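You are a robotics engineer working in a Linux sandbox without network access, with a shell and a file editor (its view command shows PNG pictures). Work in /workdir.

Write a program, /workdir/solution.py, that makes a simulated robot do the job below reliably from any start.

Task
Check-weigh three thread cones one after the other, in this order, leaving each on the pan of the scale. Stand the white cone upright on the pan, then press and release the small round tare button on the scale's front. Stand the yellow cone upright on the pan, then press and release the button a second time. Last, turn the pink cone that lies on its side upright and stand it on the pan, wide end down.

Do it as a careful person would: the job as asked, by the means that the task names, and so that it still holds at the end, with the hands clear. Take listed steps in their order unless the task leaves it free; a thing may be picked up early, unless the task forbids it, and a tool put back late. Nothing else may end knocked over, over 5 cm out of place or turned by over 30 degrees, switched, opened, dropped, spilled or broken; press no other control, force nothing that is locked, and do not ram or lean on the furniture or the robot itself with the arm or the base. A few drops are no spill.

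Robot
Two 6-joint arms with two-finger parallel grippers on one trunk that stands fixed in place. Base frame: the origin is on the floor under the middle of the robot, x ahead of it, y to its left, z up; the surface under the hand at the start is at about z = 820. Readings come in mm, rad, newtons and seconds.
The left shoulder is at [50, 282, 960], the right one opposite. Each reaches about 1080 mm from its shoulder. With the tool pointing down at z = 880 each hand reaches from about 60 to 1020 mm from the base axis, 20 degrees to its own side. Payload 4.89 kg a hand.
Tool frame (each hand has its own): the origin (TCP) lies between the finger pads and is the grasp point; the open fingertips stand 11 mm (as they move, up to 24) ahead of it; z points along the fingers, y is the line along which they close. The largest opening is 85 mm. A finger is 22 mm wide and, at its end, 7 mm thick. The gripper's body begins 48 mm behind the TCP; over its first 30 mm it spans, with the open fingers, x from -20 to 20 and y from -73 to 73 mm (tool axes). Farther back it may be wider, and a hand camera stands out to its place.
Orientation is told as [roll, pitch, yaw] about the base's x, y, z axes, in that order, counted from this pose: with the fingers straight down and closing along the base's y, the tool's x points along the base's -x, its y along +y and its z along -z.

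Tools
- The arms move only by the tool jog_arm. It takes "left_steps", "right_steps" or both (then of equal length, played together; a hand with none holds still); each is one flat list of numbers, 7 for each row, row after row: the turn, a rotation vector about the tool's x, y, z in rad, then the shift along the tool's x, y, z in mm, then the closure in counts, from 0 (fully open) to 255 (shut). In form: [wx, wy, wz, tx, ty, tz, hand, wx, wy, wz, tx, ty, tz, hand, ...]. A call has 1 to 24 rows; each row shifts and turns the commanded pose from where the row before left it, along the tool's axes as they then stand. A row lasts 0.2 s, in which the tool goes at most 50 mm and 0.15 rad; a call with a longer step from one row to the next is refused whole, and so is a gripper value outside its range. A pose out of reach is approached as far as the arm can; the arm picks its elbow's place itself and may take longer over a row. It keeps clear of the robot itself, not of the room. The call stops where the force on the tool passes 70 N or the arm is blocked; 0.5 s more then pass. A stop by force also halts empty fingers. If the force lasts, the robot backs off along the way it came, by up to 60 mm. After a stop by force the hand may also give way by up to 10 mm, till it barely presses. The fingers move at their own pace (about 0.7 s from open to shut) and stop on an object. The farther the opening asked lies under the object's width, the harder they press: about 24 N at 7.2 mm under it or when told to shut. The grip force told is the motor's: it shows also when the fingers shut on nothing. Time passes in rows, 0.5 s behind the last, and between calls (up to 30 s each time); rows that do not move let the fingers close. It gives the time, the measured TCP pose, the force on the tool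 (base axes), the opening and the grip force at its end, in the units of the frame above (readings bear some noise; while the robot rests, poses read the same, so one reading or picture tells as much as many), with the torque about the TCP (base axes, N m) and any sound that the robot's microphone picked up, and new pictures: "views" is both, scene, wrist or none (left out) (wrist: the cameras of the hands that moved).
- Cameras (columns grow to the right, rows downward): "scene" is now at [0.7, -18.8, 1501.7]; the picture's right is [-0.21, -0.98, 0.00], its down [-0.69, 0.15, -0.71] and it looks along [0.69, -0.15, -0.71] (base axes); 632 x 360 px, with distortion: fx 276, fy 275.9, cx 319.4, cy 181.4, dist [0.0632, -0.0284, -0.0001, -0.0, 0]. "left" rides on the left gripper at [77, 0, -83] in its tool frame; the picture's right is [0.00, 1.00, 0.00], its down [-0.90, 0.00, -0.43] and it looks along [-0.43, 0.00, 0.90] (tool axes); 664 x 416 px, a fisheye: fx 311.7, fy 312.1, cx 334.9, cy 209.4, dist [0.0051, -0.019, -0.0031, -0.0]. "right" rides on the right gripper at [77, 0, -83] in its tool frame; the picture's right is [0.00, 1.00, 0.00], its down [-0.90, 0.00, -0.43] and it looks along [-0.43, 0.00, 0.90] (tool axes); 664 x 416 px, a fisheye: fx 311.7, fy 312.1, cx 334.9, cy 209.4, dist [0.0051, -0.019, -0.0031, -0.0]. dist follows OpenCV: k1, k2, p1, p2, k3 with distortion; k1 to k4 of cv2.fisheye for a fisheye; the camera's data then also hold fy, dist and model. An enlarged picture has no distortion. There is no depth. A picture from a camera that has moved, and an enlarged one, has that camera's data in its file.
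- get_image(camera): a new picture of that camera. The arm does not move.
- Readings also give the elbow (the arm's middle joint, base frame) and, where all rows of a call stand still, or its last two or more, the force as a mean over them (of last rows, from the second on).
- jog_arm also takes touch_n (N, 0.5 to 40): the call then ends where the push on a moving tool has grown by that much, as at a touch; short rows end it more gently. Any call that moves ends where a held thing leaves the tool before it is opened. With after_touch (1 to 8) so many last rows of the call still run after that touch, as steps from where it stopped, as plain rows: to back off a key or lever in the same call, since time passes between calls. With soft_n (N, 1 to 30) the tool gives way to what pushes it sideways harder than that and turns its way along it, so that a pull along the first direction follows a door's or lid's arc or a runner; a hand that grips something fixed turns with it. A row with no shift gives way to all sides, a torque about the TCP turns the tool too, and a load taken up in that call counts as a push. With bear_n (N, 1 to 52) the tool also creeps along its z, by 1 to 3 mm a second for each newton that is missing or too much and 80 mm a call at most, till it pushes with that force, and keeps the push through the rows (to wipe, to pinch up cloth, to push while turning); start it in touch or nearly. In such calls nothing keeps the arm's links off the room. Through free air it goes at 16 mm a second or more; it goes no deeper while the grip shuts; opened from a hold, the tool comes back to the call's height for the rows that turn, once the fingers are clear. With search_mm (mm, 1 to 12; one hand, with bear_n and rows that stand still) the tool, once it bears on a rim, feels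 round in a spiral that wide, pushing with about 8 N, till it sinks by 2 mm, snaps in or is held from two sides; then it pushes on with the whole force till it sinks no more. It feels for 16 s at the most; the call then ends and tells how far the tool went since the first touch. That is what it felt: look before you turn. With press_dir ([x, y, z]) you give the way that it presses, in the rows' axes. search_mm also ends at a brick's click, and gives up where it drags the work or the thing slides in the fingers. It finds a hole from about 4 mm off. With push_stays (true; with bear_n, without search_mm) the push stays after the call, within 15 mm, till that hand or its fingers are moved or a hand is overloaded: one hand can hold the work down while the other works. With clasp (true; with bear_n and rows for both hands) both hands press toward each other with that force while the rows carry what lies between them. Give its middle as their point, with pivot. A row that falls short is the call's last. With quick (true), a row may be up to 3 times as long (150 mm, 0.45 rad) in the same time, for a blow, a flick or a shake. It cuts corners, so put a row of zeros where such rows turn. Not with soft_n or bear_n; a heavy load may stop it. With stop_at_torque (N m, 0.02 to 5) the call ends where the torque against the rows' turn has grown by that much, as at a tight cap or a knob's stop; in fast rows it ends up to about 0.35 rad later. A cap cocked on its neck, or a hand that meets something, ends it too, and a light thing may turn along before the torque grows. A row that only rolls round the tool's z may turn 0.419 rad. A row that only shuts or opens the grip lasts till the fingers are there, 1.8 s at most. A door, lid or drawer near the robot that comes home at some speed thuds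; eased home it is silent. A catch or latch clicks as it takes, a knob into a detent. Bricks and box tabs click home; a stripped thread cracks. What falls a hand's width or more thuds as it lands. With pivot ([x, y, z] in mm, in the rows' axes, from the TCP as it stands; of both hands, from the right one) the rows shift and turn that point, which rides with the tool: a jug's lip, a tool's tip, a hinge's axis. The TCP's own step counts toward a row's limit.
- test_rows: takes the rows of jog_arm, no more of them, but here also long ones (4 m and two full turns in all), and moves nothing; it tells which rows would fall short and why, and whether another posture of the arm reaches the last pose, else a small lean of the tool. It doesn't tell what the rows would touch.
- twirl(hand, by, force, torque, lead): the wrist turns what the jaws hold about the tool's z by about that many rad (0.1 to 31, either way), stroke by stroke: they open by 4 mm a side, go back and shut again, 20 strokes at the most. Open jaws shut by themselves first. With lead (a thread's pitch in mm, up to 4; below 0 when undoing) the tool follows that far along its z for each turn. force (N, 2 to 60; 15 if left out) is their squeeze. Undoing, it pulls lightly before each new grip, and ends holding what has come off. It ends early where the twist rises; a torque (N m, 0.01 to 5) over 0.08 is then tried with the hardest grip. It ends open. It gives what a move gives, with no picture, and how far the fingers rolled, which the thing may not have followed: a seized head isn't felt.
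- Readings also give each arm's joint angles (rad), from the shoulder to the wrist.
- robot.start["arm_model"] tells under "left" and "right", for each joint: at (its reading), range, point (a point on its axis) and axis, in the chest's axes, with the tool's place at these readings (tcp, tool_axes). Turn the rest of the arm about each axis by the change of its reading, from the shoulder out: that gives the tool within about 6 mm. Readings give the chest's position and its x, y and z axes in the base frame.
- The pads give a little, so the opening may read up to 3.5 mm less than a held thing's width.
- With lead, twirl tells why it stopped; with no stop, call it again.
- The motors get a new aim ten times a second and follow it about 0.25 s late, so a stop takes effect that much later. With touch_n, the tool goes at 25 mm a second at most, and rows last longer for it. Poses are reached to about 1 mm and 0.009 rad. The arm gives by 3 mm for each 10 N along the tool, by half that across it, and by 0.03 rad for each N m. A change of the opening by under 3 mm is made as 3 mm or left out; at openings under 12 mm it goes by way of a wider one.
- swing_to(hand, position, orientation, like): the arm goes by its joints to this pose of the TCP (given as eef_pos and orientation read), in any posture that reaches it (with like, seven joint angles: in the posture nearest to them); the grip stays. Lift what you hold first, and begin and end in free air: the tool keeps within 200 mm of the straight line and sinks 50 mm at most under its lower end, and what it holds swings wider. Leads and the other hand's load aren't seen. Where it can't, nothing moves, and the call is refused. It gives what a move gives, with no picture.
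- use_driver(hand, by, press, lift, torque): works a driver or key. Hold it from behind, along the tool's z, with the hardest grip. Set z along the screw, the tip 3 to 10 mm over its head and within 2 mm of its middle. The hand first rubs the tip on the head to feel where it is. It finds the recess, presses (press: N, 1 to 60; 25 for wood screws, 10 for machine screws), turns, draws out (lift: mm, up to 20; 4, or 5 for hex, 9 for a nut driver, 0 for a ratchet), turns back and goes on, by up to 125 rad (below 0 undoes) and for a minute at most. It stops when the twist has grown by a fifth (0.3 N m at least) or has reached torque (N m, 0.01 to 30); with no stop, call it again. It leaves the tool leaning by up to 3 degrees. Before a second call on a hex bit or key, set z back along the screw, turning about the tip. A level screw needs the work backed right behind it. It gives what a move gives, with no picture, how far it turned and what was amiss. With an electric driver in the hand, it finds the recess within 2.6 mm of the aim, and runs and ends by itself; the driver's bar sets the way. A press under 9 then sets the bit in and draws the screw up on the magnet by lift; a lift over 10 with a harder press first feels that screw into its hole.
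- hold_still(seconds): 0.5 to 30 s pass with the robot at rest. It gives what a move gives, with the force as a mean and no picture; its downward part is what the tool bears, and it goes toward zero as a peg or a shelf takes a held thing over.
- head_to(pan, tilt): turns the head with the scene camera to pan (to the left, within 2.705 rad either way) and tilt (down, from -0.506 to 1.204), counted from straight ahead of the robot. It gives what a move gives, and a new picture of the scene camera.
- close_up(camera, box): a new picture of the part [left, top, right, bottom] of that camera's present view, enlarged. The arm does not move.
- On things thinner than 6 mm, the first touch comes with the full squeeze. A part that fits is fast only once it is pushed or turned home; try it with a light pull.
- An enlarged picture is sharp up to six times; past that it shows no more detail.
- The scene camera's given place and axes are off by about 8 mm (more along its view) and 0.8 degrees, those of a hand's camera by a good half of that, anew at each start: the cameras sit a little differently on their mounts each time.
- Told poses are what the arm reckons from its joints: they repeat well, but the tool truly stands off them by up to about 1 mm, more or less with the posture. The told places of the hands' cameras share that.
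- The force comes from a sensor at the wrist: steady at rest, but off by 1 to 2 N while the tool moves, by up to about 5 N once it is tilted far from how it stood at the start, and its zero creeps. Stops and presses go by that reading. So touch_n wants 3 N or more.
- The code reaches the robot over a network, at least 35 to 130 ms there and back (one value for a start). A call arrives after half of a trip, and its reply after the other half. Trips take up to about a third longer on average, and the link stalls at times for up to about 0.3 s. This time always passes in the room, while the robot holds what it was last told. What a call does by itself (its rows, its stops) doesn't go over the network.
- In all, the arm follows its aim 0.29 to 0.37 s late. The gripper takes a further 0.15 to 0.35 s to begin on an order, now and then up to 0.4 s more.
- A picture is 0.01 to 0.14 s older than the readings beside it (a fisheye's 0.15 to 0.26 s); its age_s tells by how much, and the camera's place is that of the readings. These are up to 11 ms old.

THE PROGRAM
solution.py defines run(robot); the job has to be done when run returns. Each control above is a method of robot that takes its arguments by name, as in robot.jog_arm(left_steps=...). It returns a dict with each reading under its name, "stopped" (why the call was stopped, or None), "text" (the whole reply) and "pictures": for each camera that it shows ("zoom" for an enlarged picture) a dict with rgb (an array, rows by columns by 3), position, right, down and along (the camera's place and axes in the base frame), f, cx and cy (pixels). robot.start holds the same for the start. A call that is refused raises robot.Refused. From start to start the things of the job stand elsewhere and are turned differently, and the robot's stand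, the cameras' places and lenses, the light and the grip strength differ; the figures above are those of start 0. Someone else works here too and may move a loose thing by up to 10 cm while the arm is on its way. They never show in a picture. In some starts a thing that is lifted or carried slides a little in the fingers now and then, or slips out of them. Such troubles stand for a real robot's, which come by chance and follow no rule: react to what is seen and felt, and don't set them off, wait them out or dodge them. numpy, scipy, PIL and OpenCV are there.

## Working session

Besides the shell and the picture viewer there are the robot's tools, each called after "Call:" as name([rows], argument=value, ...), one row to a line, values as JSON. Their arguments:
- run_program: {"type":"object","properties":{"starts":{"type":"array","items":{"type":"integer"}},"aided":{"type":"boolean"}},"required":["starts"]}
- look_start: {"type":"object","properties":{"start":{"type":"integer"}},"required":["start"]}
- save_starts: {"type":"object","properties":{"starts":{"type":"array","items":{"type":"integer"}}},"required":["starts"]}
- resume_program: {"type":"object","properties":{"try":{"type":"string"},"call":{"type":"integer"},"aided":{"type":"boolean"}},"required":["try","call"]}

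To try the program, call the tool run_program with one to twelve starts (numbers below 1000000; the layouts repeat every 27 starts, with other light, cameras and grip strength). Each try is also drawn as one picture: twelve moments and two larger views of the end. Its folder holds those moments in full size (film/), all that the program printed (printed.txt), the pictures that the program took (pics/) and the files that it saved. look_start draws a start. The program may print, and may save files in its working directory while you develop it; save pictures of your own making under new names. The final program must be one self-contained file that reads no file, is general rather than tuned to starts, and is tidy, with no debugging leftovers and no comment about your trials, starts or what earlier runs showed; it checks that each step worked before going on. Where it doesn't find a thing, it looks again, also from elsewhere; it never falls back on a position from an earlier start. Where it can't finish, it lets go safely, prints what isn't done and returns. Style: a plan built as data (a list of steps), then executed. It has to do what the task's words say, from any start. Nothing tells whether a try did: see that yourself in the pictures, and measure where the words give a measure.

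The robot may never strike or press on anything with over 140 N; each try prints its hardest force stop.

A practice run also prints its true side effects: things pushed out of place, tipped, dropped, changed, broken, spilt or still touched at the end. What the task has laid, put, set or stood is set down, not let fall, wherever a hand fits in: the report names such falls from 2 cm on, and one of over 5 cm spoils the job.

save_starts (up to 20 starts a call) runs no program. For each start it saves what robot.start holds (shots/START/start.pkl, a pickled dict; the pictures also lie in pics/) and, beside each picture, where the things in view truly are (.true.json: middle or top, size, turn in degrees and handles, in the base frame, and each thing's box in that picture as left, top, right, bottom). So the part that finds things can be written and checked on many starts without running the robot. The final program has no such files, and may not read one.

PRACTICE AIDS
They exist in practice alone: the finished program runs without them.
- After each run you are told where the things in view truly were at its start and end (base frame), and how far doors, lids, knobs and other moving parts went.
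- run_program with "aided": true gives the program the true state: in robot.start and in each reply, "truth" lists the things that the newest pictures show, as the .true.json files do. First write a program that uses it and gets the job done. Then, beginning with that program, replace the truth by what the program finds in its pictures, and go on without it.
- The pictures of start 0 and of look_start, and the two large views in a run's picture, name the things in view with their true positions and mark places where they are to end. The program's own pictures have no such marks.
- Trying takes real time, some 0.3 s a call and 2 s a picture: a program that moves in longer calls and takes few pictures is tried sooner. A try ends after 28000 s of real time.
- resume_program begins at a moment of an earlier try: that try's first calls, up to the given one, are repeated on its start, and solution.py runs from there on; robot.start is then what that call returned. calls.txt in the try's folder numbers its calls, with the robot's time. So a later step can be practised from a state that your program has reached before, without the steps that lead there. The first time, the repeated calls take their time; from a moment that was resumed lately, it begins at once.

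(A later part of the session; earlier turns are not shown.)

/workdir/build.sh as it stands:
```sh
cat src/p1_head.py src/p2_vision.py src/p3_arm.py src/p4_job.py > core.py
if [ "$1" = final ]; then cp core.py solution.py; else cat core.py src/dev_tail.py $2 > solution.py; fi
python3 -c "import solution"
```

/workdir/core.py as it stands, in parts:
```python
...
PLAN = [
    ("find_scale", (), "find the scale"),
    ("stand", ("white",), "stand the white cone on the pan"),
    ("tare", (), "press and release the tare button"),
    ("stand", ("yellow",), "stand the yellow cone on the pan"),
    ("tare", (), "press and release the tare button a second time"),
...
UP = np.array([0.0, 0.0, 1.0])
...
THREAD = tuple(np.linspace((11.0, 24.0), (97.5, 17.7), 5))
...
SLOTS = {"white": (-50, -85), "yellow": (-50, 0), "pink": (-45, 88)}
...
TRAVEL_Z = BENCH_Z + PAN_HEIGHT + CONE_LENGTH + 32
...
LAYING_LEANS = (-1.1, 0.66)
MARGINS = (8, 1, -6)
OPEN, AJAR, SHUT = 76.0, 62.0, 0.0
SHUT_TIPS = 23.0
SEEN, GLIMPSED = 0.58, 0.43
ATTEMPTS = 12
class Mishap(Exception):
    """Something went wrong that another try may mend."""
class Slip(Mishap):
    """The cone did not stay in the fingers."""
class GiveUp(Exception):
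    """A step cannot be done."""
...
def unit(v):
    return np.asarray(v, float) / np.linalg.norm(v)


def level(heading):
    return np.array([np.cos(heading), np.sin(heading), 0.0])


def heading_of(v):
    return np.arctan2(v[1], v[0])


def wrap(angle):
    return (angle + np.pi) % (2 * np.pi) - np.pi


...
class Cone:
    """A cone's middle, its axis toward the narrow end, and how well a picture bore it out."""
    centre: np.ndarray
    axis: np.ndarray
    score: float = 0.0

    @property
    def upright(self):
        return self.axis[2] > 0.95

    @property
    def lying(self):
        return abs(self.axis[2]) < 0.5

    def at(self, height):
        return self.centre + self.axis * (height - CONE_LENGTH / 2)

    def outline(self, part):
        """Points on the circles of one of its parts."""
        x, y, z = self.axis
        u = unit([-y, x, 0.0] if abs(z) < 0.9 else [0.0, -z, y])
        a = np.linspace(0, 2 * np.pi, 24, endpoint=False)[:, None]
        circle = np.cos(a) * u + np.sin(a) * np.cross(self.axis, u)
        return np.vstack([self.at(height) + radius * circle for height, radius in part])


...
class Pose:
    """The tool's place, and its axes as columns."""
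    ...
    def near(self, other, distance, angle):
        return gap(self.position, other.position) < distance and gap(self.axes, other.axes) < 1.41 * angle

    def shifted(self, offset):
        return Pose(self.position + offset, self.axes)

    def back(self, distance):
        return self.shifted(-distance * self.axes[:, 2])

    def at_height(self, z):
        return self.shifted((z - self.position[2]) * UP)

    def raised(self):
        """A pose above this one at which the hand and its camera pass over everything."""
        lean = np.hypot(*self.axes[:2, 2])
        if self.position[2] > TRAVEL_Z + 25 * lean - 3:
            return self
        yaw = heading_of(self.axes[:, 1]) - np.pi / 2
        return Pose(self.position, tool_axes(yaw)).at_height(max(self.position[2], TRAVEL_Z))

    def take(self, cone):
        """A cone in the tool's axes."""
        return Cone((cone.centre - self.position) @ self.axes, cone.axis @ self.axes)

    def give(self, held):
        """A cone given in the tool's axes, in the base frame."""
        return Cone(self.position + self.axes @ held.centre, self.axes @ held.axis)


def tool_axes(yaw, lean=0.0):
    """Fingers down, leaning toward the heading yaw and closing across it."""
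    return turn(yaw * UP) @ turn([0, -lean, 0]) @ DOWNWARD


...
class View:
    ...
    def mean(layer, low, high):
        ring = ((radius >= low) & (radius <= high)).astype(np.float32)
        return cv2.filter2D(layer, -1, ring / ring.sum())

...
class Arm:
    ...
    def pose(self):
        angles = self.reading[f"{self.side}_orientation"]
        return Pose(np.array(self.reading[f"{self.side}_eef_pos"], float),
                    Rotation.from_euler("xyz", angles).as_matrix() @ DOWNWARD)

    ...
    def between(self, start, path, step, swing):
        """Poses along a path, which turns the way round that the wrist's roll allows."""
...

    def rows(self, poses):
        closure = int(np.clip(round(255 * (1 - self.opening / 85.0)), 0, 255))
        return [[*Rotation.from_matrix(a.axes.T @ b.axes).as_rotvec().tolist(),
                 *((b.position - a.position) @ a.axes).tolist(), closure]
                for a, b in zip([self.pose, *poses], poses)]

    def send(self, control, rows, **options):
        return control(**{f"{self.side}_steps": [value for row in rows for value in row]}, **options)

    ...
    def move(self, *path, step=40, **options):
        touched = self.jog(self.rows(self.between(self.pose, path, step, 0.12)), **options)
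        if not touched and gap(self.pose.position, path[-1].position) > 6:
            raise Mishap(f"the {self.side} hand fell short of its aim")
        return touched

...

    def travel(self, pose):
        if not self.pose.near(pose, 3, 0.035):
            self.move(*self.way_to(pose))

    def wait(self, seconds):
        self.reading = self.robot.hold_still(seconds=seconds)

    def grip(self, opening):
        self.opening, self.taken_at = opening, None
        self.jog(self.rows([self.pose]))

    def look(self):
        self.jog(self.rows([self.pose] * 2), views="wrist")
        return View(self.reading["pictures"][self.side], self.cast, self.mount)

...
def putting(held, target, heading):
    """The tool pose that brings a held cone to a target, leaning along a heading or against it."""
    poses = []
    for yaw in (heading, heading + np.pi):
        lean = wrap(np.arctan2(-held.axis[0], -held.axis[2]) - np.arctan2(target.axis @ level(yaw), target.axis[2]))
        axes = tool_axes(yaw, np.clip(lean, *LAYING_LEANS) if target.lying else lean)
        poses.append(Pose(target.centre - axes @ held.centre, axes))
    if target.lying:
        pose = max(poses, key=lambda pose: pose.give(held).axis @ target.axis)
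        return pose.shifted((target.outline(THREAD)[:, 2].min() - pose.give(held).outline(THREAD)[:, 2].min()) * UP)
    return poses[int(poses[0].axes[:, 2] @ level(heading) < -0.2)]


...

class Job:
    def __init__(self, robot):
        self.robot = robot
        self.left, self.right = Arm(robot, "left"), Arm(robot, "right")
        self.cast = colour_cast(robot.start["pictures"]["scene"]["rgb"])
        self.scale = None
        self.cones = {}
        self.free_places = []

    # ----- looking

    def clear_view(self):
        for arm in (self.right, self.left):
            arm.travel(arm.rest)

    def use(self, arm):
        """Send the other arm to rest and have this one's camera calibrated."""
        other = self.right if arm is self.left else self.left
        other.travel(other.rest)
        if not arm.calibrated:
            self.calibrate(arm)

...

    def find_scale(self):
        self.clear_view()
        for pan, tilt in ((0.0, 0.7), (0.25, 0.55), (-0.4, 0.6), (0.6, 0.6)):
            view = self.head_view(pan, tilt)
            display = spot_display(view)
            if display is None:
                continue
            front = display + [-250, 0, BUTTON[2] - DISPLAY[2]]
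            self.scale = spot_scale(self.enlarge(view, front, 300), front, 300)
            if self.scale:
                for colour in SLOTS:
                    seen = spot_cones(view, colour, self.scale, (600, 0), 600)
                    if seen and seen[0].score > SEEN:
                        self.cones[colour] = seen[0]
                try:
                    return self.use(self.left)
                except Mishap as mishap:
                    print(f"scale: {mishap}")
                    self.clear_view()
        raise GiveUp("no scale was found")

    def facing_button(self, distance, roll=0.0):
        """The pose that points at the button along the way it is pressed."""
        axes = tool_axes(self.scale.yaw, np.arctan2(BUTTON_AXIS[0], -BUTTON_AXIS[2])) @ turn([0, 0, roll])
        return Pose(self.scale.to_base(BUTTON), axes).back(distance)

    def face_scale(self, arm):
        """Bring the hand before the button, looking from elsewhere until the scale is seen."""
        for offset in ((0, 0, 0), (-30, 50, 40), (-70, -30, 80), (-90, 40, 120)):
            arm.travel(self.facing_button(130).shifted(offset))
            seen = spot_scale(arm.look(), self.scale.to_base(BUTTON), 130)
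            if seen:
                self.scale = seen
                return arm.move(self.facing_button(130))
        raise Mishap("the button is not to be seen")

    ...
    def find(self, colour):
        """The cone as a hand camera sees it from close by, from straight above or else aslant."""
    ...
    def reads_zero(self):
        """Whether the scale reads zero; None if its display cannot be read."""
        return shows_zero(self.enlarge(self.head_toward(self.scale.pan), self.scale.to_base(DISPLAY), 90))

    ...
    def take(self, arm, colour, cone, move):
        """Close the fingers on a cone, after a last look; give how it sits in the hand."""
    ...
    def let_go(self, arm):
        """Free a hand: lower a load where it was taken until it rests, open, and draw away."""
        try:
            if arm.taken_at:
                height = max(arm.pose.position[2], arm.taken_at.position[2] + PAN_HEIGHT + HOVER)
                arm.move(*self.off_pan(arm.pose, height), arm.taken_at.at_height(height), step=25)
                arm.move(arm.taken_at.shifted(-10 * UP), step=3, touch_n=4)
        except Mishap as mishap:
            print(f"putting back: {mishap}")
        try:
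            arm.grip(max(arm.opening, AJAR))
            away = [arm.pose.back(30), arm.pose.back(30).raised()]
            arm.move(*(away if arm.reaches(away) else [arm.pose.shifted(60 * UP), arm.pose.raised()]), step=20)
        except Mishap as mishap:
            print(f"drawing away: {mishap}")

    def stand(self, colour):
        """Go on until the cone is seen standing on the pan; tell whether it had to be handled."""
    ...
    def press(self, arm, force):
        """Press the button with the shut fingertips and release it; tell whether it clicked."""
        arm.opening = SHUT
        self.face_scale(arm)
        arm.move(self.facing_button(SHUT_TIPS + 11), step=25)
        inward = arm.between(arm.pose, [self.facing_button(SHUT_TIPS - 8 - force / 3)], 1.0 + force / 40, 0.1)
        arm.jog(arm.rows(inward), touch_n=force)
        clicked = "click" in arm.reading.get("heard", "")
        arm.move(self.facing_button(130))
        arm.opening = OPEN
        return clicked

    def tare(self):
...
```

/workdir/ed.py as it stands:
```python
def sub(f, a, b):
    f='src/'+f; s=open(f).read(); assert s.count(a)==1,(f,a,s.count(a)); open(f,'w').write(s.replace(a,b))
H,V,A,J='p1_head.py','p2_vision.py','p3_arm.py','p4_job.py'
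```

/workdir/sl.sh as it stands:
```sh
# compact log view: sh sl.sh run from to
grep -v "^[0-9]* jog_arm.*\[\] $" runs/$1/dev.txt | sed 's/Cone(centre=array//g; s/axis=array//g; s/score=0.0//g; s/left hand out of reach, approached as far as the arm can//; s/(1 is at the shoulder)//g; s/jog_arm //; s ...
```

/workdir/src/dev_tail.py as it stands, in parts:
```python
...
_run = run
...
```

View /workdir/v.png

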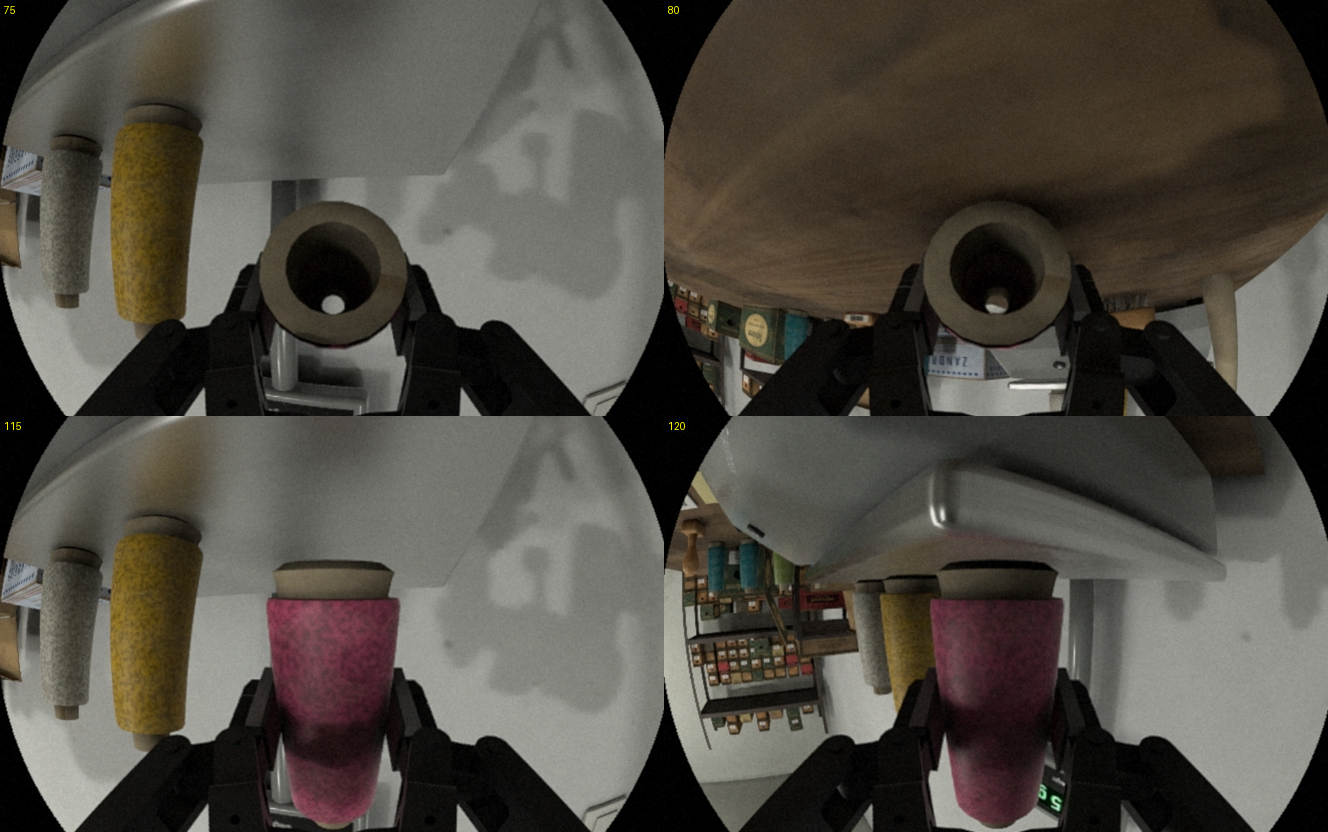

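```bash
cd /workdir && python3 - <<'EOF'
from ed import *
s=open('src/'+J).read()
s=s.replace('''        except Mishap as mishap:
            print(f"putting back: {mishap}")''','''        except (Mishap, self.robot.Refused) as mishap:
            print(f"putting back: {mishap}")''').replace('''        except Mishap as mishap:
            print(f"drawing away: {mishap}")''','''        except (Mishap, self.robot.Refused) as mishap:
            print(f"drawing away: {mishap}")''')
open('src/'+J,'w').write(s)
EOF
cat > e_right.py <<'EOF'

# test: the left arm is denied its first move for yellow and pink; then the job gives up with a cone in the hand
def dev_run(robot):
    orig = Job.choose_move; denied = set()
    def choose(self, arm, colour, cone, failed):
        if colour != 'white' and arm is self.left and colour not in denied:
            denied.add(colour); return None
        m = orig(self, arm, colour, cone, failed); print(arm.side, colour, m and m.target.centre.round()); return m
    Job.choose_move = choose
    def check(self):
        cone = self.find('pink'); move = orig(self, self.left, 'pink', cone, [])
        self.take(self.left, 'pink', cone, move); self.left.move(self.left.pose.shifted(40 * UP))
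        raise GiveUp('test')
    Job.check = check
    _run(robot)
EOF
sh build.sh dev e_right.py
```

```text
(no output)
```

Call:
run_program(starts=[18])

```text
start 18: the program ran to its end; ended at 335 s after 223 calls; force stops 0; side effects: none; picture: runs/020_start18/film.png
truly, at the start (base frame, mm): thread cone middle [405.0, 106.0, 874.0], turned -159.0 degrees; shop scale pan top [860.0, 120.0, 925.0], turned -90.0 degrees; shop scale tare button middle [696.0, 60.0, 884.0], slid to -0.0 (shut 0.0, open 2.0); thread cone middle [417.0, -29.0, 874.0], turned 88.0 degrees; thread cone middle [387.0, -219.0, 840.0], turned 180.0 degrees; rubber stamp middle [560.0, -170.0, 859.0], turned -90.0 degrees; spent cardboard core middle [560.0, 250.0, 874.0], turned 180.0 degrees; thread cone middle [560.0, -370.0, 874.0], turned -180.0 degrees; thread cone middle [720.0, -270.0, 874.0], turned 70.0 degrees; ink pad middle [710.0, -140.0, 828.0], turned -90.0 degrees; thread cone middle [640.0, -360.0, 874.0], turned -130.0 degrees; index card middle [555.0, -15.0, 821.0], turned -90.0 degrees; fresh shade label middle [645.0, -15.0, 822.0], turned -90.0 degrees; label backing card middle [645.0, -15.0, 821.0], turned -180.0 degrees; thread cone middle [720.0, -350.0, 874.0], turned -80.0 degrees; nail brush middle [570.0, 140.0, 837.0], turned -90.0 degrees
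truly, at the end (base frame, mm): thread cone middle [809.0, 35.0, 979.0], turned -144.0 degrees; shop scale pan top [860.0, 120.0, 925.0], turned -90.0 degrees; shop scale tare button middle [696.0, 60.0, 884.0], slid to -0.0 (shut 0.0, open 2.0); thread cone middle [814.0, 120.0, 979.0], turned 61.0 degrees; thread cone middle [813.0, 206.0, 979.0], turned 179.0 degrees; shop scale middle [840.0, 120.0, 1030.0], turned -90.0 degrees; spent cardboard core middle [560.0, 250.0, 874.0], turned 180.0 degrees; nail brush middle [570.0, 140.0, 837.0], turned -90.0 degrees; fresh shade label middle [645.0, -15.0, 822.0], turned -90.0 degrees; label backing card middle [645.0, -15.0, 821.0], turned -180.0 degrees; old shade label middle [907.0, -128.0, 844.0], turned -176.0 degrees; index card middle [555.0, -15.0, 821.0], turned -90.0 degrees; ink pad middle [710.0, -140.0, 828.0], turned -90.0 degrees; thread cone middle [941.0, -173.0, 868.0], turned -176.0 degrees
truly, parts that move: shop scale tare button slides from 0 (shut) to 2 (open) mm: -0 at the start, -0 to 1.6 on the way, -0 at the end; supplies drawer slides from 0 (shut) to 320 (open) mm: 0 at the start, 0 to 0 on the way, 0 at the end; lid turns from 0 (shut) to 130 (open) degrees: -0 at the start, -0 to 112 on the way, 112 at the end; light switch rocker turns from -7 (shut) to 7 (open) degrees: 7 at the start, 7 to 7 on the way, 7 at the end
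left white [811.  35. 976.]
right yellow [812. 120. 973.]
yellow cone: the right hand fell short of its aim
right pink [811. 208. 979.]
pink cone: the right hand fell short of its aim
Stopped: test. Not done: leave all three cones standing on the pan, hands clear.
```

```bash
cd /workdir && grep -B6 -A8 "fell short of its aim" runs/020_start18/dev.txt | grep -v "^   >" | cut -c1-200 | head -40; tail -14 runs/020_start18/dev.txt | cut -c1-150
```

```text
149 jog_arm 169.3 r [812.8, 119.4, 1001.5] [-0.003, -0.347, 0.11] w 40.7 F [0.0, 1.1, 0.0] ['right'] 
150 jog_arm 171.4 r [812.8, 119.4, 1001.5] [-0.003, -0.347, 0.11] w 61.6 F [0.2, 1.2, 0.2] [] 
151 jog_arm 172.9 r [812.8, 119.8, 1065.2] [-0.003, -0.347, 0.11] w 61.6 F [0.2, 1.8, -0.5] [] 
152 jog_arm 173.9 r [811.1, 118.6, 1064.2] [0.004, -0.295, 0.107] w 61.6 F [0.7, 0.9, -0.1] [] ['right hand out of reach, approached as far as the arm can: row 1 (row 1: joint 3 at its end (1 is at th
153 jog_arm 178.5 r [554.2, -507.6, 974.3] [0.292, -0.075, -1.206] w 61.6 F [0.3, 1.5, 0.1] [] 
PRINT yellow cone: the right hand fell short of its aim
154 jog_arm 179.5 l [420.1, 420.2, 1170.3] [-0.002, 0.002, 0.001] w 76.8 F [0.1, 0.0, -0.1] [] 
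156 jog_arm 181.0 l [420.0, 420.1, 1200.2] [-0.002, 0.0, 0.001] w 76.8 F [0.0, 0.0, -0.6] [] 
157 jog_arm 186.7 r [-57.2, -957.3, 1173.2] [0.0, 0.0, -1.773] w 61.6 F [-0.1, 0.4, 0.0] [] 
158 jog_arm 188.7 r [-93.8, -968.7, 1173.7] [-0.002, 0.0, -1.845] w 61.6 F [-0.4, -0.3, 0.2] [] 
159 jog_arm 190.1 l [420.4, 420.4, 1170.4] [-0.002, 0.002, 0.001] w 76.8 F [0.1, 0.0, 0.2] [] 
160 head_to 191.4 l [420.3, 420.4, 1170.5] [-0.002, 0.002, 0.001] w 76.8 F [-0.2, 0.3, 0.1] ['scene'] 
161 jog_arm 194.1 r [-98.6, -967.6, 1169.6] [-0.002, 0.0, -1.853] w 61.6 F [0.0, -0.1, 0.4] [] 
--
190 jog_arm 269.2 r [804.2, 209.0, 980.6] [0.0, -1.014, -0.195] w 62.5 F [0.7, 3.6, -0.5] [] 
191 jog_arm 271.0 r [734.0, 223.1, 1025.5] [0.0, -1.014, -0.195] w 62.5 F [1.0, 3.6, -1.6] [] 
192 jog_arm 273.3 r [732.7, 222.5, 1047.6] [0.005, -0.436, -0.195] w 62.5 F [0.6, 1.7, 0.1] [] ['right hand out of reach, approached as far as the arm can: row 6 (row 6: joint 3 at its end (1 is at th
193 jog_arm 278.7 r [359.1, -424.9, 974.8] [0.394, -0.199, -1.304] w 62.5 F [0.0, 1.8, -0.3] [] ["right hand out of reach, approached as far as the arm can: row 22 (row 22: the arm would meet the robo
194 jog_arm 279.6 r [359.1, -425.0, 974.5] [0.393, -0.199, -1.304] w 62.5 F [0.2, 2.0, 0.0] [] ["right hand out of reach, approached as far as the arm can: row 1 (row 1: the arm would meet the robot's
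PRINT pink cone: the right hand fell short of its aim
195 jog_arm 280.6 l [423.2, 419.1, 1168.1] [-0.003, 0.0, -0.005] w 76.3 F [0.3, 0.0, -0.1] [] 
197 jog_arm 282.1 l [423.2, 419.2, 1198.0] [-0.003, 0.0, -0.005] w 76.3 F [0.0, 0.1, 0.0] [] 
198 jog_arm 288.6 r [18.2, -930.7, 1172.2] [0.0, -0.003, -1.616] w 62.5 F [-0.1, 0.3, 0.3] [] 
199 jog_arm 290.2 r [-96.3, -967.5, 1171.7] [0.003, -0.003, -1.852] w 62.5 F [-0.3, 0.4, 0.8] [] 
200 jog_arm 291.5 l [420.4, 419.9, 1170.1] [-0.003, 0.0, -0.005] w 76.3 F [-0.3, 0.1, 0.6] [] 
201 head_to 292.8 l [420.3, 419.8, 1170.1] [-0.003, 0.0, -0.005] w 76.3 F [-0.2, 0.1, 0.9] ['scene'] 
203 jog_arm 297.1 l [809.2, 206.0, 1118.5] [0.003, 0.003, -0.103] w 76.3 F [-0.3, 0.2, 0.3] [] 
210 jog_arm 303.4 l [811.9, 207.1, 1068.8] [0.003, 0.004, -0.101] w 76.3 F [-0.1, 0.0, 0.0] [] 
211 jog_arm 304.5 l [811.9, 207.2, 1068.6] [0.003, 0.004, -0.101] w 76.3 F [-0.4, 0.4, 0.4] ['left'] 
   > spot_again (array([ 0.64, -0.06,  0.  ]), 0.86)
212 jog_arm 308.3 l [812.9, 205.8, 1001.7] [-0.003, -0.005, -0.112] w 76.3 F [-0.1, 0.2, 1.0] [] 
213 jog_arm 310.7 l [812.9, 205.8, 1001.9] [-0.005, -0.005, -0.112] w 40.5 F [-0.4, -0.1, 0.5] [] 
214 jog_arm 311.9 l [812.7, 205.6, 1041.8] [-0.005, -0.005, -0.112] w 40.5 F [-0.2, -0.3, -1.3] [] 
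215 jog_arm 316.6 l [812.9, 205.6, 1139.0] [-0.005, -0.005, -0.112] w 40.5 F [-0.2, 0.0, -1.1] [] 
216 jog_arm 322.2 l [813.5, 205.4, 1069.3] [-0.005, -0.005, -0.112] w 40.5 F [-0.6, 0.2, -0.7] [] 
217 jog_arm 328.1 l [813.4, 205.5, 1001.6] [-0.005, -0.005, -0.112] w 40.5 F [-0.2, 0.3, 0.5] [] ["stopped in row 24 (left hand): the force on the too
218 jog_arm 329.4 l [813.4, 205.5, 1001.6] [-0.005, -0.005, -0.112] w 62.5 F [0.0, 0.2, 0.4] [] 
220 jog_arm 331.2 l [813.6, 205.2, 1064.3] [0.003, 0.002, -0.112] w 62.5 F [-0.1, 0.4, -0.1] [] 
221 jog_arm 333.0 r [-96.5, -967.7, 1171.9] [0.002, -0.003, -1.85] w 62.5 F [0.1, 0.1, 0.9] [] 
223 jog_arm 334.5 r [-96.7, -967.8, 1201.5] [0.002, -0.003, -1.85] w 62.5 F [-0.2, 0.2, 0.5] [] 
PRINT Stopped: test. Not done: leave all three cones standing on the pan, hands clear.
```

View /workdir/runs/020_start18/film.png

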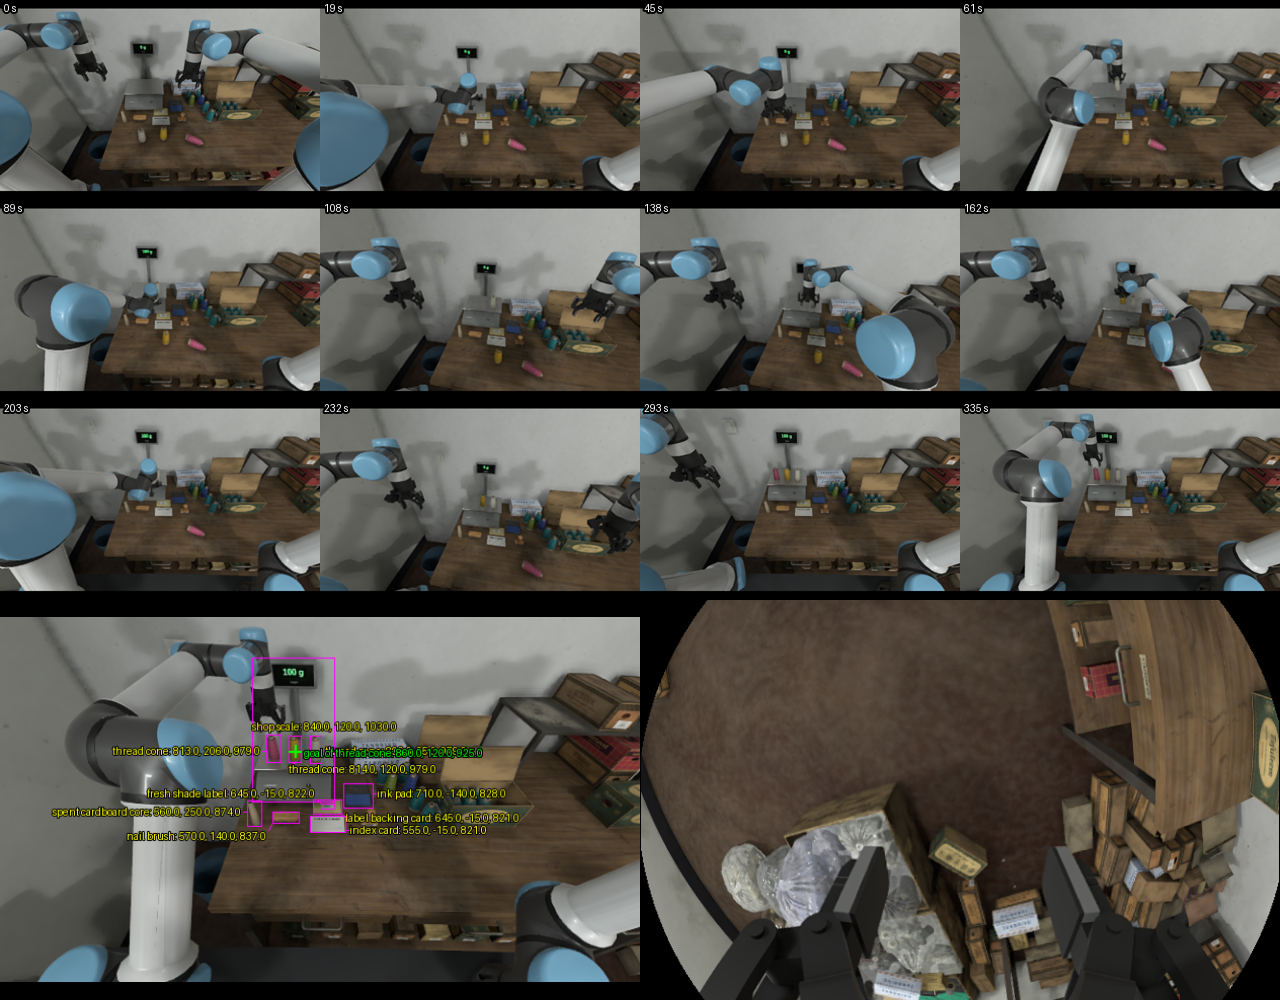

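```bash
cd /workdir && python3 - <<'EOF'
from ed import *
s=open('src/'+H).read()
a=s.index('    def raised(self):'); b=s.index('    def take(self, cone):')
open('src/'+H,'w').write(s[:a]+s[b:])
s=open('src/'+A).read()
a=s.index('    def rows(self, poses):'); b=s.index('    def travel(self, pose):')
s=s[:a]+'''    def send(self, control, poses, **options):
        """Hand poses to one of the robot's controls, as rows that each lead on from the last."""
        closure = int(np.clip(round(255 * (1 - self.opening / 85.0)), 0, 255))
        steps = []
        for a, b in zip([self.pose, *poses], poses):
            steps += Rotation.from_matrix(a.axes.T @ b.axes).as_rotvec().tolist()
            steps += [*((b.position - a.position) @ a.axes).tolist(), closure]
        return control(**{f"{self.side}_steps": steps}, **options)

    def reaches(self, path):
        """Whether the arm can follow a path from where it is."""
        for step in (120, 200, 400, 4000):
            poses = self.between(self.pose, path, step, step / 200)
            if len(poses) <= ROWS:
                break
        try:
            return "fall short" not in self.send(self.robot.test_rows, poses)["text"]
        except self.robot.Refused:
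            return False

    def jog(self, poses, **options):
        """Go through poses; tell whether a touch ended the way, and raise at any other stop."""
        for first in range(0, len(poses), ROWS):
            part = poses[first:first + ROWS]
            self.reading = self.send(self.robot.jog_arm, part, **options)
            stop = self.reading["stopped"] or ""
            if self.taken_at and ("left the tool" in stop or self.width < 12):
                self.wait(1.5)
                if self.width >= 12:
                    raise Slip("the cone slid in the fingers")
                self.taken_at = None
                raise Slip("the cone slipped out")
            if "as was asked" in stop:
                return True
            if stop or not self.pose.near(part[-1], 6, 0.06):
                raise Mishap(stop or f"the {self.side} hand fell short of its aim")
        return False

    def move(self, *path, step=40, **options):
        return self.jog(self.between(self.pose, path, step, 0.12), **options)

    def raised(self, pose):
        """A pose above this one, within reach, at which the hand and its camera pass over everything."""
        if pose.position[2] > TRAVEL_Z + 25 * np.hypot(*pose.axes[:2, 2]) - 3:
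            return pose
        out = (pose.position - self.base) * [1, 1, 0]
        position = pose.position - max(0.0, np.linalg.norm(out) - REACH_FROM_ABOVE) * unit(out)
        axes = tool_axes(heading_of(pose.axes[:, 1]) - np.pi / 2)
        return Pose(position, axes).at_height(max(position[2], TRAVEL_Z))

    def way_to(self, pose):
        """A path that goes up, over everything and well round the shoulder, and down."""
        first, last = self.raised(self.pose), self.raised(pose)
        headings = [heading_of(p.position - self.base) for p in (first, last)]
        if np.ptp(headings) < 1.4:
            return [first, last, pose]
        via = Pose(self.base + 500 * level(np.mean(headings)), tool_axes(np.mean(headings)))
        return [first, via.at_height(max(first.position[2], last.position[2])), last, pose]

'''+s[b:]
open('src/'+A,'w').write(s)
sub(A, "self.jog(self.rows([self.pose]))", "self.jog([self.pose])")
sub(A, "self.jog(self.rows([self.pose] * 2), views", "self.jog([self.pose] * 2, views")
sub(H, "MARGINS = (8, 1, -6)\n", "MARGINS = (8, 1, -6)\nREACH_FROM_ABOVE = 780.0\nROWS = 24\n")
sub(J, '''            away = [arm.pose.back(30), arm.pose.back(30).raised()]
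            arm.move(*(away if arm.reaches(away) else [arm.pose.shifted(60 * UP), arm.pose.raised()]), step=20)
''', '''            away = [arm.pose.back(30), arm.raised(arm.pose.back(30))]
            if not arm.reaches(away):
                away = [arm.pose.shifted(60 * UP), arm.raised(arm.pose)]
            arm.move(*away, step=20)
''')
sub(J, '''        inward = arm.between(arm.pose, [self.facing_button(SHUT_TIPS - 8 - force / 3)], 1.0 + force / 40, 0.1)
        arm.jog(arm.rows(inward), touch_n=force)
''', '''        arm.move(self.facing_button(SHUT_TIPS - 8 - force / 3), step=1.0 + force / 40, touch_n=force)
''')
EOF
grep -n "rows(\|\.raised()" src/*.py; sh build.sh dev e_right.py
```

```text
(no output)
```

Call:
run_program(starts=[18])

```text
start 18: the program ran to its end; ended at 308 s after 206 calls; force stops 0; side effects: none; picture: runs/021_start18/film.png
truly, at the start (base frame, mm): thread cone middle [405.0, 106.0, 874.0], turned -159.0 degrees; shop scale pan top [860.0, 120.0, 925.0], turned -90.0 degrees; shop scale tare button middle [696.0, 60.0, 884.0], slid to -0.0 (shut 0.0, open 2.0); thread cone middle [417.0, -29.0, 874.0], turned 88.0 degrees; thread cone middle [387.0, -219.0, 840.0], turned 180.0 degrees; rubber stamp middle [560.0, -170.0, 859.0], turned -90.0 degrees; spent cardboard core middle [560.0, 250.0, 874.0], turned 180.0 degrees; thread cone middle [560.0, -370.0, 874.0], turned -180.0 degrees; thread cone middle [720.0, -270.0, 874.0], turned 70.0 degrees; ink pad middle [710.0, -140.0, 828.0], turned -90.0 degrees; thread cone middle [640.0, -360.0, 874.0], turned -130.0 degrees; index card middle [555.0, -15.0, 821.0], turned -90.0 degrees; fresh shade label middle [645.0, -15.0, 822.0], turned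 -90.0 degrees; label backing card middle [645.0, -15.0, 821.0], turned -180.0 degrees; thread cone middle [720.0, -350.0, 874.0], turned -80.0 degrees; nail brush middle [570.0, 140.0, 837.0], turned -90.0 degrees
truly, at the end (base frame, mm): thread cone middle [810.0, 35.0, 979.0], turned -144.0 degrees; shop scale pan top [860.0, 120.0, 925.0], turned -90.0 degrees; shop scale tare button middle [696.0, 60.0, 884.0], slid to -0.0 (shut 0.0, open 2.0); thread cone middle [813.0, 122.0, 979.0], turned 62.0 degrees; thread cone middle [813.0, 206.0, 979.0], turned 177.0 degrees; shop scale middle [840.0, 120.0, 1030.0], turned -90.0 degrees; spent cardboard core middle [560.0, 250.0, 874.0], turned 180.0 degrees; nail brush middle [570.0, 140.0, 837.0], turned -90.0 degrees; fresh shade label middle [645.0, -15.0, 822.0], turned -90.0 degrees; label backing card middle [645.0, -15.0, 821.0], turned -180.0 degrees; old shade label middle [907.0, -128.0, 844.0], turned -176.0 degrees; index card middle [555.0, -15.0, 821.0], turned -90.0 degrees; ink pad middle [710.0, -140.0, 828.0], turned -90.0 degrees
truly, parts that move: shop scale tare button slides from 0 (shut) to 2 (open) mm: -0 at the start, -0 to 1.7 on the way, -0 at the end; supplies drawer slides from 0 (shut) to 320 (open) mm: 0 at the start, 0 to 0 on the way, 0 at the end; lid turns from 0 (shut) to 130 (open) degrees: -0 at the start, -0 to 112 on the way, 112 at the end; light switch rocker turns from -7 (shut) to 7 (open) degrees: 7 at the start, 7 to 7 on the way, 7 at the end
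left white [810.  35. 977.]
right yellow [811. 120. 974.]
right pink [812. 208. 979.]
Stopped: test. Not done: leave all three cones standing on the pan, hands clear.
```

```bash
cd /workdir && sh build.sh dev && sed -n '/# ----- handling/,$p' src/p4_job.py; awk 'length>115 {print FILENAME": "FNR": "length}' src/p[1-4]*.py; python3 -m pyflakes core.py 2>&1 | head
```

```text
    # ----- handling

    def take(self, arm, colour, cone, move):
        """Close the fingers on a cone, after a last look; give how it sits in the hand."""
        entry = way_in(move.grip, cone)
        arm.opening = OPEN if self.room(arm, colour, entry, OPEN) > 6 else AJAR
        arm.travel(entry[0])
        seen = spot_again(arm.look(), colour, cone)
        shift = seen.centre - cone.centre
        if seen.score < SEEN or np.linalg.norm(shift) > 12 or seen.axis @ cone.axis < 0.985:
            raise Mishap("the cone is not seen where it was")
        self.cones[colour] = cone = seen
        if arm.move(*(pose.shifted(shift) for pose in entry), step=12, touch_n=8):
            raise Mishap("the hand met something on its way in")
        arm.grip(SHUT)
        if not 34 < arm.width < 49:
            raise Mishap(f"the fingers closed to {arm.width:.0f} mm, which is no grip on the thread")
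        arm.taken_at = arm.pose
        held = arm.pose.take(cone)
        return Cone(held.centre * [1, 0, 1], unit(held.axis * [1, 0, 1]))

    def set_down(self, arm, put):
        """Lower the held cone until the surface bears it."""
        touches = [np.inf]
        while len(touches) < 6 and arm.move(put.shifted(-18 * UP), step=1.8, touch_n=4):
            touches.append(arm.pose.position[2])
            if abs(touches[-1] - put.position[2]) < 5 or touches[-2] - touches[-1] < 2:
                return
        raise Mishap("the cone met no surface")

    def deliver(self, arm, colour, held, move):
        """Carry a cone and set it down, looking at how it sits before and after; give its place."""
        for _ in range(3):
            arm.move(*move.carry, step=30)
            held = spot_held(arm.look(), colour, arm.pose, held)
            if move.suits(held):
                self.set_down(arm, move.put)
                held = spot_held(arm.look(), colour, arm.pose, held)
                if move.suits(held):
                    return move.target
            print(f"{colour} cone: it swung in the fingers")
            move = self.mend_move(arm, colour, held)
        raise Slip("the cone keeps swinging in the fingers")

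    def let_go(self, arm):
        """Free a hand: lower a load where it was taken until it rests, open, and draw away."""
        try:
            if arm.taken_at:
                height = max(arm.pose.position[2], arm.taken_at.position[2] + PAN_HEIGHT + HOVER)
                arm.move(*self.off_pan(arm.pose, height), arm.taken_at.at_height(height), step=25)
                arm.move(arm.taken_at.shifted(-10 * UP), step=3, touch_n=4)
        except (Mishap, self.robot.Refused) as mishap:
            print(f"putting back: {mishap}")
        try:
            arm.grip(max(arm.opening, AJAR))
            away = [arm.pose.back(30), arm.raised(arm.pose.back(30))]
            if not arm.reaches(away):
                away = [arm.pose.shifted(60 * UP), arm.raised(arm.pose)]
            arm.move(*away, step=20)
        except (Mishap, self.robot.Refused) as mishap:
            print(f"drawing away: {mishap}")

    def stand(self, colour):
        """Go on until the cone is seen standing on the pan; tell whether it had to be handled."""
        failed, doubt = [], False
        for attempt in range(ATTEMPTS):
            arm, move = self.left, None
            try:
                if doubt:
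                    self.use(arm)
                    self.face_scale(arm)
                cone = self.find(colour)
                if cone.upright and self.scale.over_pan(cone.centre, 30):
                    return attempt > 0
                if attempt == 0 and not cone.lying and not self.scale.over_pan(cone.centre):
                    self.free_places.append(cone.centre)
                for arm in (self.left, self.right):
                    self.use(arm)
                    move = self.choose_move(arm, colour, cone, failed)
                    if move:
                        break
                else:
                    raise GiveUp(f"no arm can get at the {colour} cone")
                held = self.take(arm, colour, cone, move)
                try:
                    target = self.deliver(arm, colour, held, move)
                finally:
                    below = arm.pose.give(held).centre
                    below[2] = BENCH_Z + PAN_HEIGHT * self.scale.over_pan(below) + CONE_LENGTH / 2
                    self.cones[colour] = Cone(below, UP)
                arm.grip(AJAR)
                arm.move(way_out(arm.pose, target), step=20)
            except Mishap as mishap:
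                print(f"{colour} cone: {mishap}")
                doubt = move is not None and not isinstance(mishap, Slip)
                if doubt:
                    failed.append(move.grip)
                self.let_go(arm)
        raise GiveUp(f"the {colour} cone would not stand on the pan")

    def press(self, arm, force):
        """Press the button with the shut fingertips and release it; tell whether it clicked."""
        arm.opening = SHUT
        self.face_scale(arm)
        arm.move(self.facing_button(SHUT_TIPS + 11), step=25)
        arm.move(self.facing_button(SHUT_TIPS - 8 - force / 3), step=1.0 + force / 40, touch_n=force)
        clicked = "click" in arm.reading.get("heard", "")
        arm.move(self.facing_button(130))
        arm.opening = OPEN
        return clicked

    def tare(self):
        arm = self.left
        for force in (10, 22, 40):
            try:
                self.use(arm)
                clicked = self.press(arm, force)
            except Mishap as mishap:
                print(f"tare button: {mishap}")
                self.let_go(arm)
                continue
            for _ in range(5):
                arm.wait(1.0)
                if self.reads_zero():
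                    return
            if clicked:
                return print("tare button: it clicked, but the display could not be read as zero")
        raise GiveUp("the scale does not tare")

    def check(self):
        for _ in range(3):
            if not any([self.stand(colour) for colour in SLOTS]):
                return self.clear_view()
        raise GiveUp("the cones do not stay standing")


def run(robot):
    job = Job(robot)
    for done, (step, arguments, words) in enumerate(PLAN):
        try:
            getattr(job, step)(*arguments)
        except (GiveUp, Mishap, robot.Refused) as trouble:
            for arm in (job.left, job.right):
                job.let_go(arm)
            print(f"Stopped: {trouble}. Not done: {'; '.join(words for _, _, words in PLAN[done:])}.")
            return
        print(f"done: {words}")
src/p4_job.py: 36: 116
src/p4_job.py: 41: 116
python3.13: No module named pyflakes
```

Call:
run_program(starts=[19])

```text
start 19: the program ran to its end; ended at 228 s after 125 calls; force stops 0; side effects: none; picture: runs/022_start19/film.png
truly, at the start (base frame, mm): thread cone middle [420.0, 120.0, 874.0], turned 180.0 degrees; shop scale pan top [860.0, 120.0, 925.0], turned -90.0 degrees; shop scale tare button middle [696.0, 60.0, 884.0], slid to -0.0 (shut 0.0, open 2.0); thread cone middle [406.0, -3.0, 874.0], turned 48.0 degrees; thread cone middle [387.0, -219.0, 840.0], turned 180.0 degrees; spent cardboard core middle [560.0, 250.0, 874.0], turned 180.0 degrees; rubber stamp middle [560.0, -170.0, 859.0], turned -90.0 degrees; thread cone middle [560.0, -370.0, 874.0], turned -180.0 degrees; nail brush middle [570.0, 140.0, 837.0], turned -90.0 degrees; thread cone middle [640.0, -360.0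, 874.0], turned -130.0 degrees; thread cone middle [720.0, -270.0, 874.0], turned 70.0 degrees; ink pad middle [710.0, -140.0, 828.0], turned -90.0 degrees; index card middle [555.0, -15.0, 821.0], turned -90.0 degrees; thread cone middle [720.0, -350.0, 874.0], turned -80.0 degrees; fresh shade label middle [645.0, -15.0, 822.0], turned -90.0 degrees; label backing card middle [645.0, -15.0, 821.0], turned -180.0 degrees
truly, at the end (base frame, mm): thread cone middle [809.0, 37.0, 979.0], turned -167.0 degrees; shop scale pan top [860.0, 120.0, 925.0], turned -90.0 degrees; shop scale tare button middle [696.0, 60.0, 884.0], slid to -0.0 (shut 0.0, open 2.0); thread cone middle [807.0, 124.0, 979.0], turned 75.0 degrees; thread cone middle [812.0, 211.0, 979.0], turned 178.0 degrees; spent cardboard core middle [560.0, 250.0, 874.0], turned 180.0 degrees
truly, parts that move: shop scale tare button slides from 0 (shut) to 2 (open) mm: -0 at the start, -0 to 1.2 on the way, -0 at the end; supplies drawer slides from 0 (shut) to 320 (open) mm: 0 at the start, 0 to 0 on the way, 0 at the end; lid turns from 0 (shut) to 130 (open) degrees: -0 at the start, -0 to -0 on the way, -0 at the end; sample drawer slides from 0 (shut) to 320 (open) mm: 0 at the start, 0 to 0 on the way, 0 at the end; light switch rocker turns from -7 (shut) to 7 (open) degrees: 7 at the start, 7 to 7 on the way, 7 at the end
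pink cone: the cone slipped out
done: leave all three cones standing on the pan, hands clear
```

```bash
cd /workdir && sh sl.sh 022_start19 "second time" "wide end" 140 | grep -v test | head -12; python3 - <<'EOF'
from ed import *
sub(J, '''    def tare(self):
        arm = self.left
        for force in (10, 22, 40):
            try:
                self.use(arm)
                clicked = self.press(arm, force)
            except Mishap as mishap:
                print(f"tare button: {mishap}")
                self.let_go(arm)
                continue
            for _ in range(5):
                arm.wait(1.0)
                if self.reads_zero():
                    return
            if clicked:
                return print("tare button: it clicked, but the display could not be read as zero")
        raise GiveUp("the scale does not tare")

    def check(self):
        for _ in range(3):
            if not any([self.stand(colour) for colour in SLOTS]):
                return self.clear_view()
''', '''    def tare(self):
        """Press the button once; again and harder only if it neither clicked nor zeroed the display."""
        arm = self.left
        for force in (10, 22, 40):
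            clicked = False
            try:
                self.use(arm)
                clicked = self.press(arm, force)
            except Mishap as mishap:
                print(f"tare button: {mishap}")
                self.let_go(arm)
            for _ in range(5):
                arm.wait(1.0)
                if self.reads_zero():
                    return
            if clicked:
                print("tare button: it clicked, but the display could not be read as zero")
                return
        raise GiveUp("the scale does not tare")

    def check(self):
        """See all cones standing on the pan in one round, then take the hands away."""
        for _ in range(3):
            handled = [self.stand(colour) for colour in SLOTS]
            if not any(handled):
                self.clear_view()
                return
''')
sub(J, '''        lean = wrap(np.arctan2(-held.axis[0], -held.axis[2]) - np.arctan2(target.axis @ level(yaw), target.axis[2]))
''', '''        tilt = np.arctan2(target.axis @ level(yaw), target.axis[2])
        lean = wrap(np.arctan2(-held.axis[0], -held.axis[2]) - tilt)
''')
sub(J, '''        return pose.shifted((target.outline(THREAD)[:, 2].min() - pose.give(held).outline(THREAD)[:, 2].min()) * UP)
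''', '''        return pose.shifted((target.bottom - pose.give(held).bottom) * UP)
''')
sub(H, '''    def at(self, height):
''', '''    @property
    def bottom(self):
        return self.outline(THREAD)[:, 2].min()

    def at(self, height):
''')
sub(J, '''    def find_scale(self):
''', '''    def find_scale(self):
        """Find the scale and the cones with the head, then the scale closely with the left hand."""
''')
sub(J, '''                    return self.use(self.left)
''', '''                    self.use(self.left)
                    return
''')
sub(J, '''                return arm.move(self.facing_button(130))
''', '''                arm.move(self.facing_button(130))
                return
''')
sub(J, '''class Job:
''', '''class Job:
    """The steps of PLAN, and what is known of the scale and the cones."""

''')
EOF
sh build.sh dev
```

```text
PRINT done: press and release the tare button a second time
81 142.1 l [405.8, -224.6, 1065.4] [0.0, -0.002, -0.89] w 76.4 F [-0.1, 0.2, 0.3] ['left'] 
   > spot_cones ('pink', [([387.0, -220.2, 840.5], -114, 0.81), ([388.0, -217.9, 840.5], 72, 0.62), ([397.2, -203.5, 874.0], 'up', 0.41)])
85 147.8 l [372.2, -252.7, 921.8] [0.0, 0.625, -1.995] w 76.4 F [0.0, -2.5, 1.4] ['left'] 
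   > spot_again (array([0.54, 1.91, 0.  ]), 0.79)
88 156.1 l [386.6, -221.1, 1004.7] [-0.002, 0.625, -2.0] w 0.0 F [-0.2, -2.2, 1.3] [] ['stopped in row 6 (left hand): the held thing left th
89 hold_still 158.2 l [386.6, -221.2, 1004.8] [-0.001, 0.627, -2.0] w 0.0 F [-0.2, -2.4, 1.4] [] 
PRINT pink cone: the cone slipped out
95 166.6 l [387.9, -220.0, 1064.7] [-0.002, -0.003, -0.911] w 62.4 F [0.0, -0.2, 0.1] ['left'] 
   > spot_cones ('pink', [([437.7, -114.3, 840.5], -115, 0.81), ([437.3, -114.6, 840.5], 71, 0.62), ([446.3, -90.7, 874.0], 'up', 0.49)])
98 169.8 l [438.0, -114.4, 1065.3] [0.002, 0.003, -0.754] w 62.4 F [-0.1, 0.1, 0.1] ['left'] 
   > spot_cones ('pink', [([439.3, -112.7, 840.5], -114, 0.81), ([440.2, -111.5, 840.5], 71, 0.63), ([449.1, -96.2, 874.0], 'up', 0.49)])
```

Call:
run_program(starts=[26])

```text
start 26: the program ran to its end; ended at 201 s after 106 calls; force stops 0; side effects: none; picture: runs/023_start26/film.png
truly, at the start (base frame, mm): thread cone middle [370.0, 170.0, 874.0], turned 180.0 degrees; shop scale pan top [810.0, 170.0, 925.0], turned -90.0 degrees; shop scale tare button middle [646.0, 110.0, 884.0], slid to -0.0 (shut 0.0, open 2.0); thread cone middle [369.0, 27.0, 874.0], turned -164.0 degrees; thread cone middle [337.0, -169.0, 840.0], turned 180.0 degrees; spent cardboard core middle [510.0, 300.0, 874.0], turned 180.0 degrees; rubber stamp middle [510.0, -120.0, 859.0], turned -90.0 degrees; thread cone middle [670.0, -220.0, 874.0], turned 70.0 degrees; thread cone middle [590.0, -310.0, 874.0], turned -130.0 degrees; thread cone middle [510.0, -320.0, 874.0], turned 180.0 degrees; nail brush middle [520.0, 190.0, 837.0], turned -90.0 degrees; thread cone middle [670.0, -300.0, 874.0],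 turned -80.0 degrees; thread cone middle [740.0, -205.0, 874.0], turned 170.0 degrees; ink pad middle [660.0, -90.0, 828.0], turned -90.0 degrees; thread cone middle [534.0, -410.0, 877.0], turned -142.0 degrees; thread cone middle [585.0, -409.0, 877.0], turned -179.0 degrees
truly, at the end (base frame, mm): thread cone middle [759.0, 87.0, 979.0], turned -172.0 degrees; shop scale pan top [810.0, 170.0, 925.0], turned -90.0 degrees; shop scale tare button middle [646.0, 110.0, 884.0], slid to -0.0 (shut 0.0, open 2.0); thread cone middle [757.0, 171.0, 979.0], turned -138.0 degrees; thread cone middle [761.0, 259.0, 979.0], turned 178.0 degrees; spent cardboard core middle [510.0, 300.0, 874.0], turned 180.0 degrees; nail brush middle [520.0, 190.0, 837.0], turned -90.0 degrees
truly, parts that move: shop scale tare button slides from 0 (shut) to 2 (open) mm: -0 at the start, -0 to 1.2 on the way, -0 at the end; supplies drawer slides from 0 (shut) to 320 (open) mm: 0 at the start, 0 to 0 on the way, 0 at the end; lid turns from 0 (shut) to 130 (open) degrees: -0 at the start, -0 to -0 on the way, -0 at the end; light switch rocker turns from -7 (shut) to 7 (open) degrees: 7 at the start, 7 to 7 on the way, 7 at the end
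done: leave all three cones standing on the pan, hands clear
```

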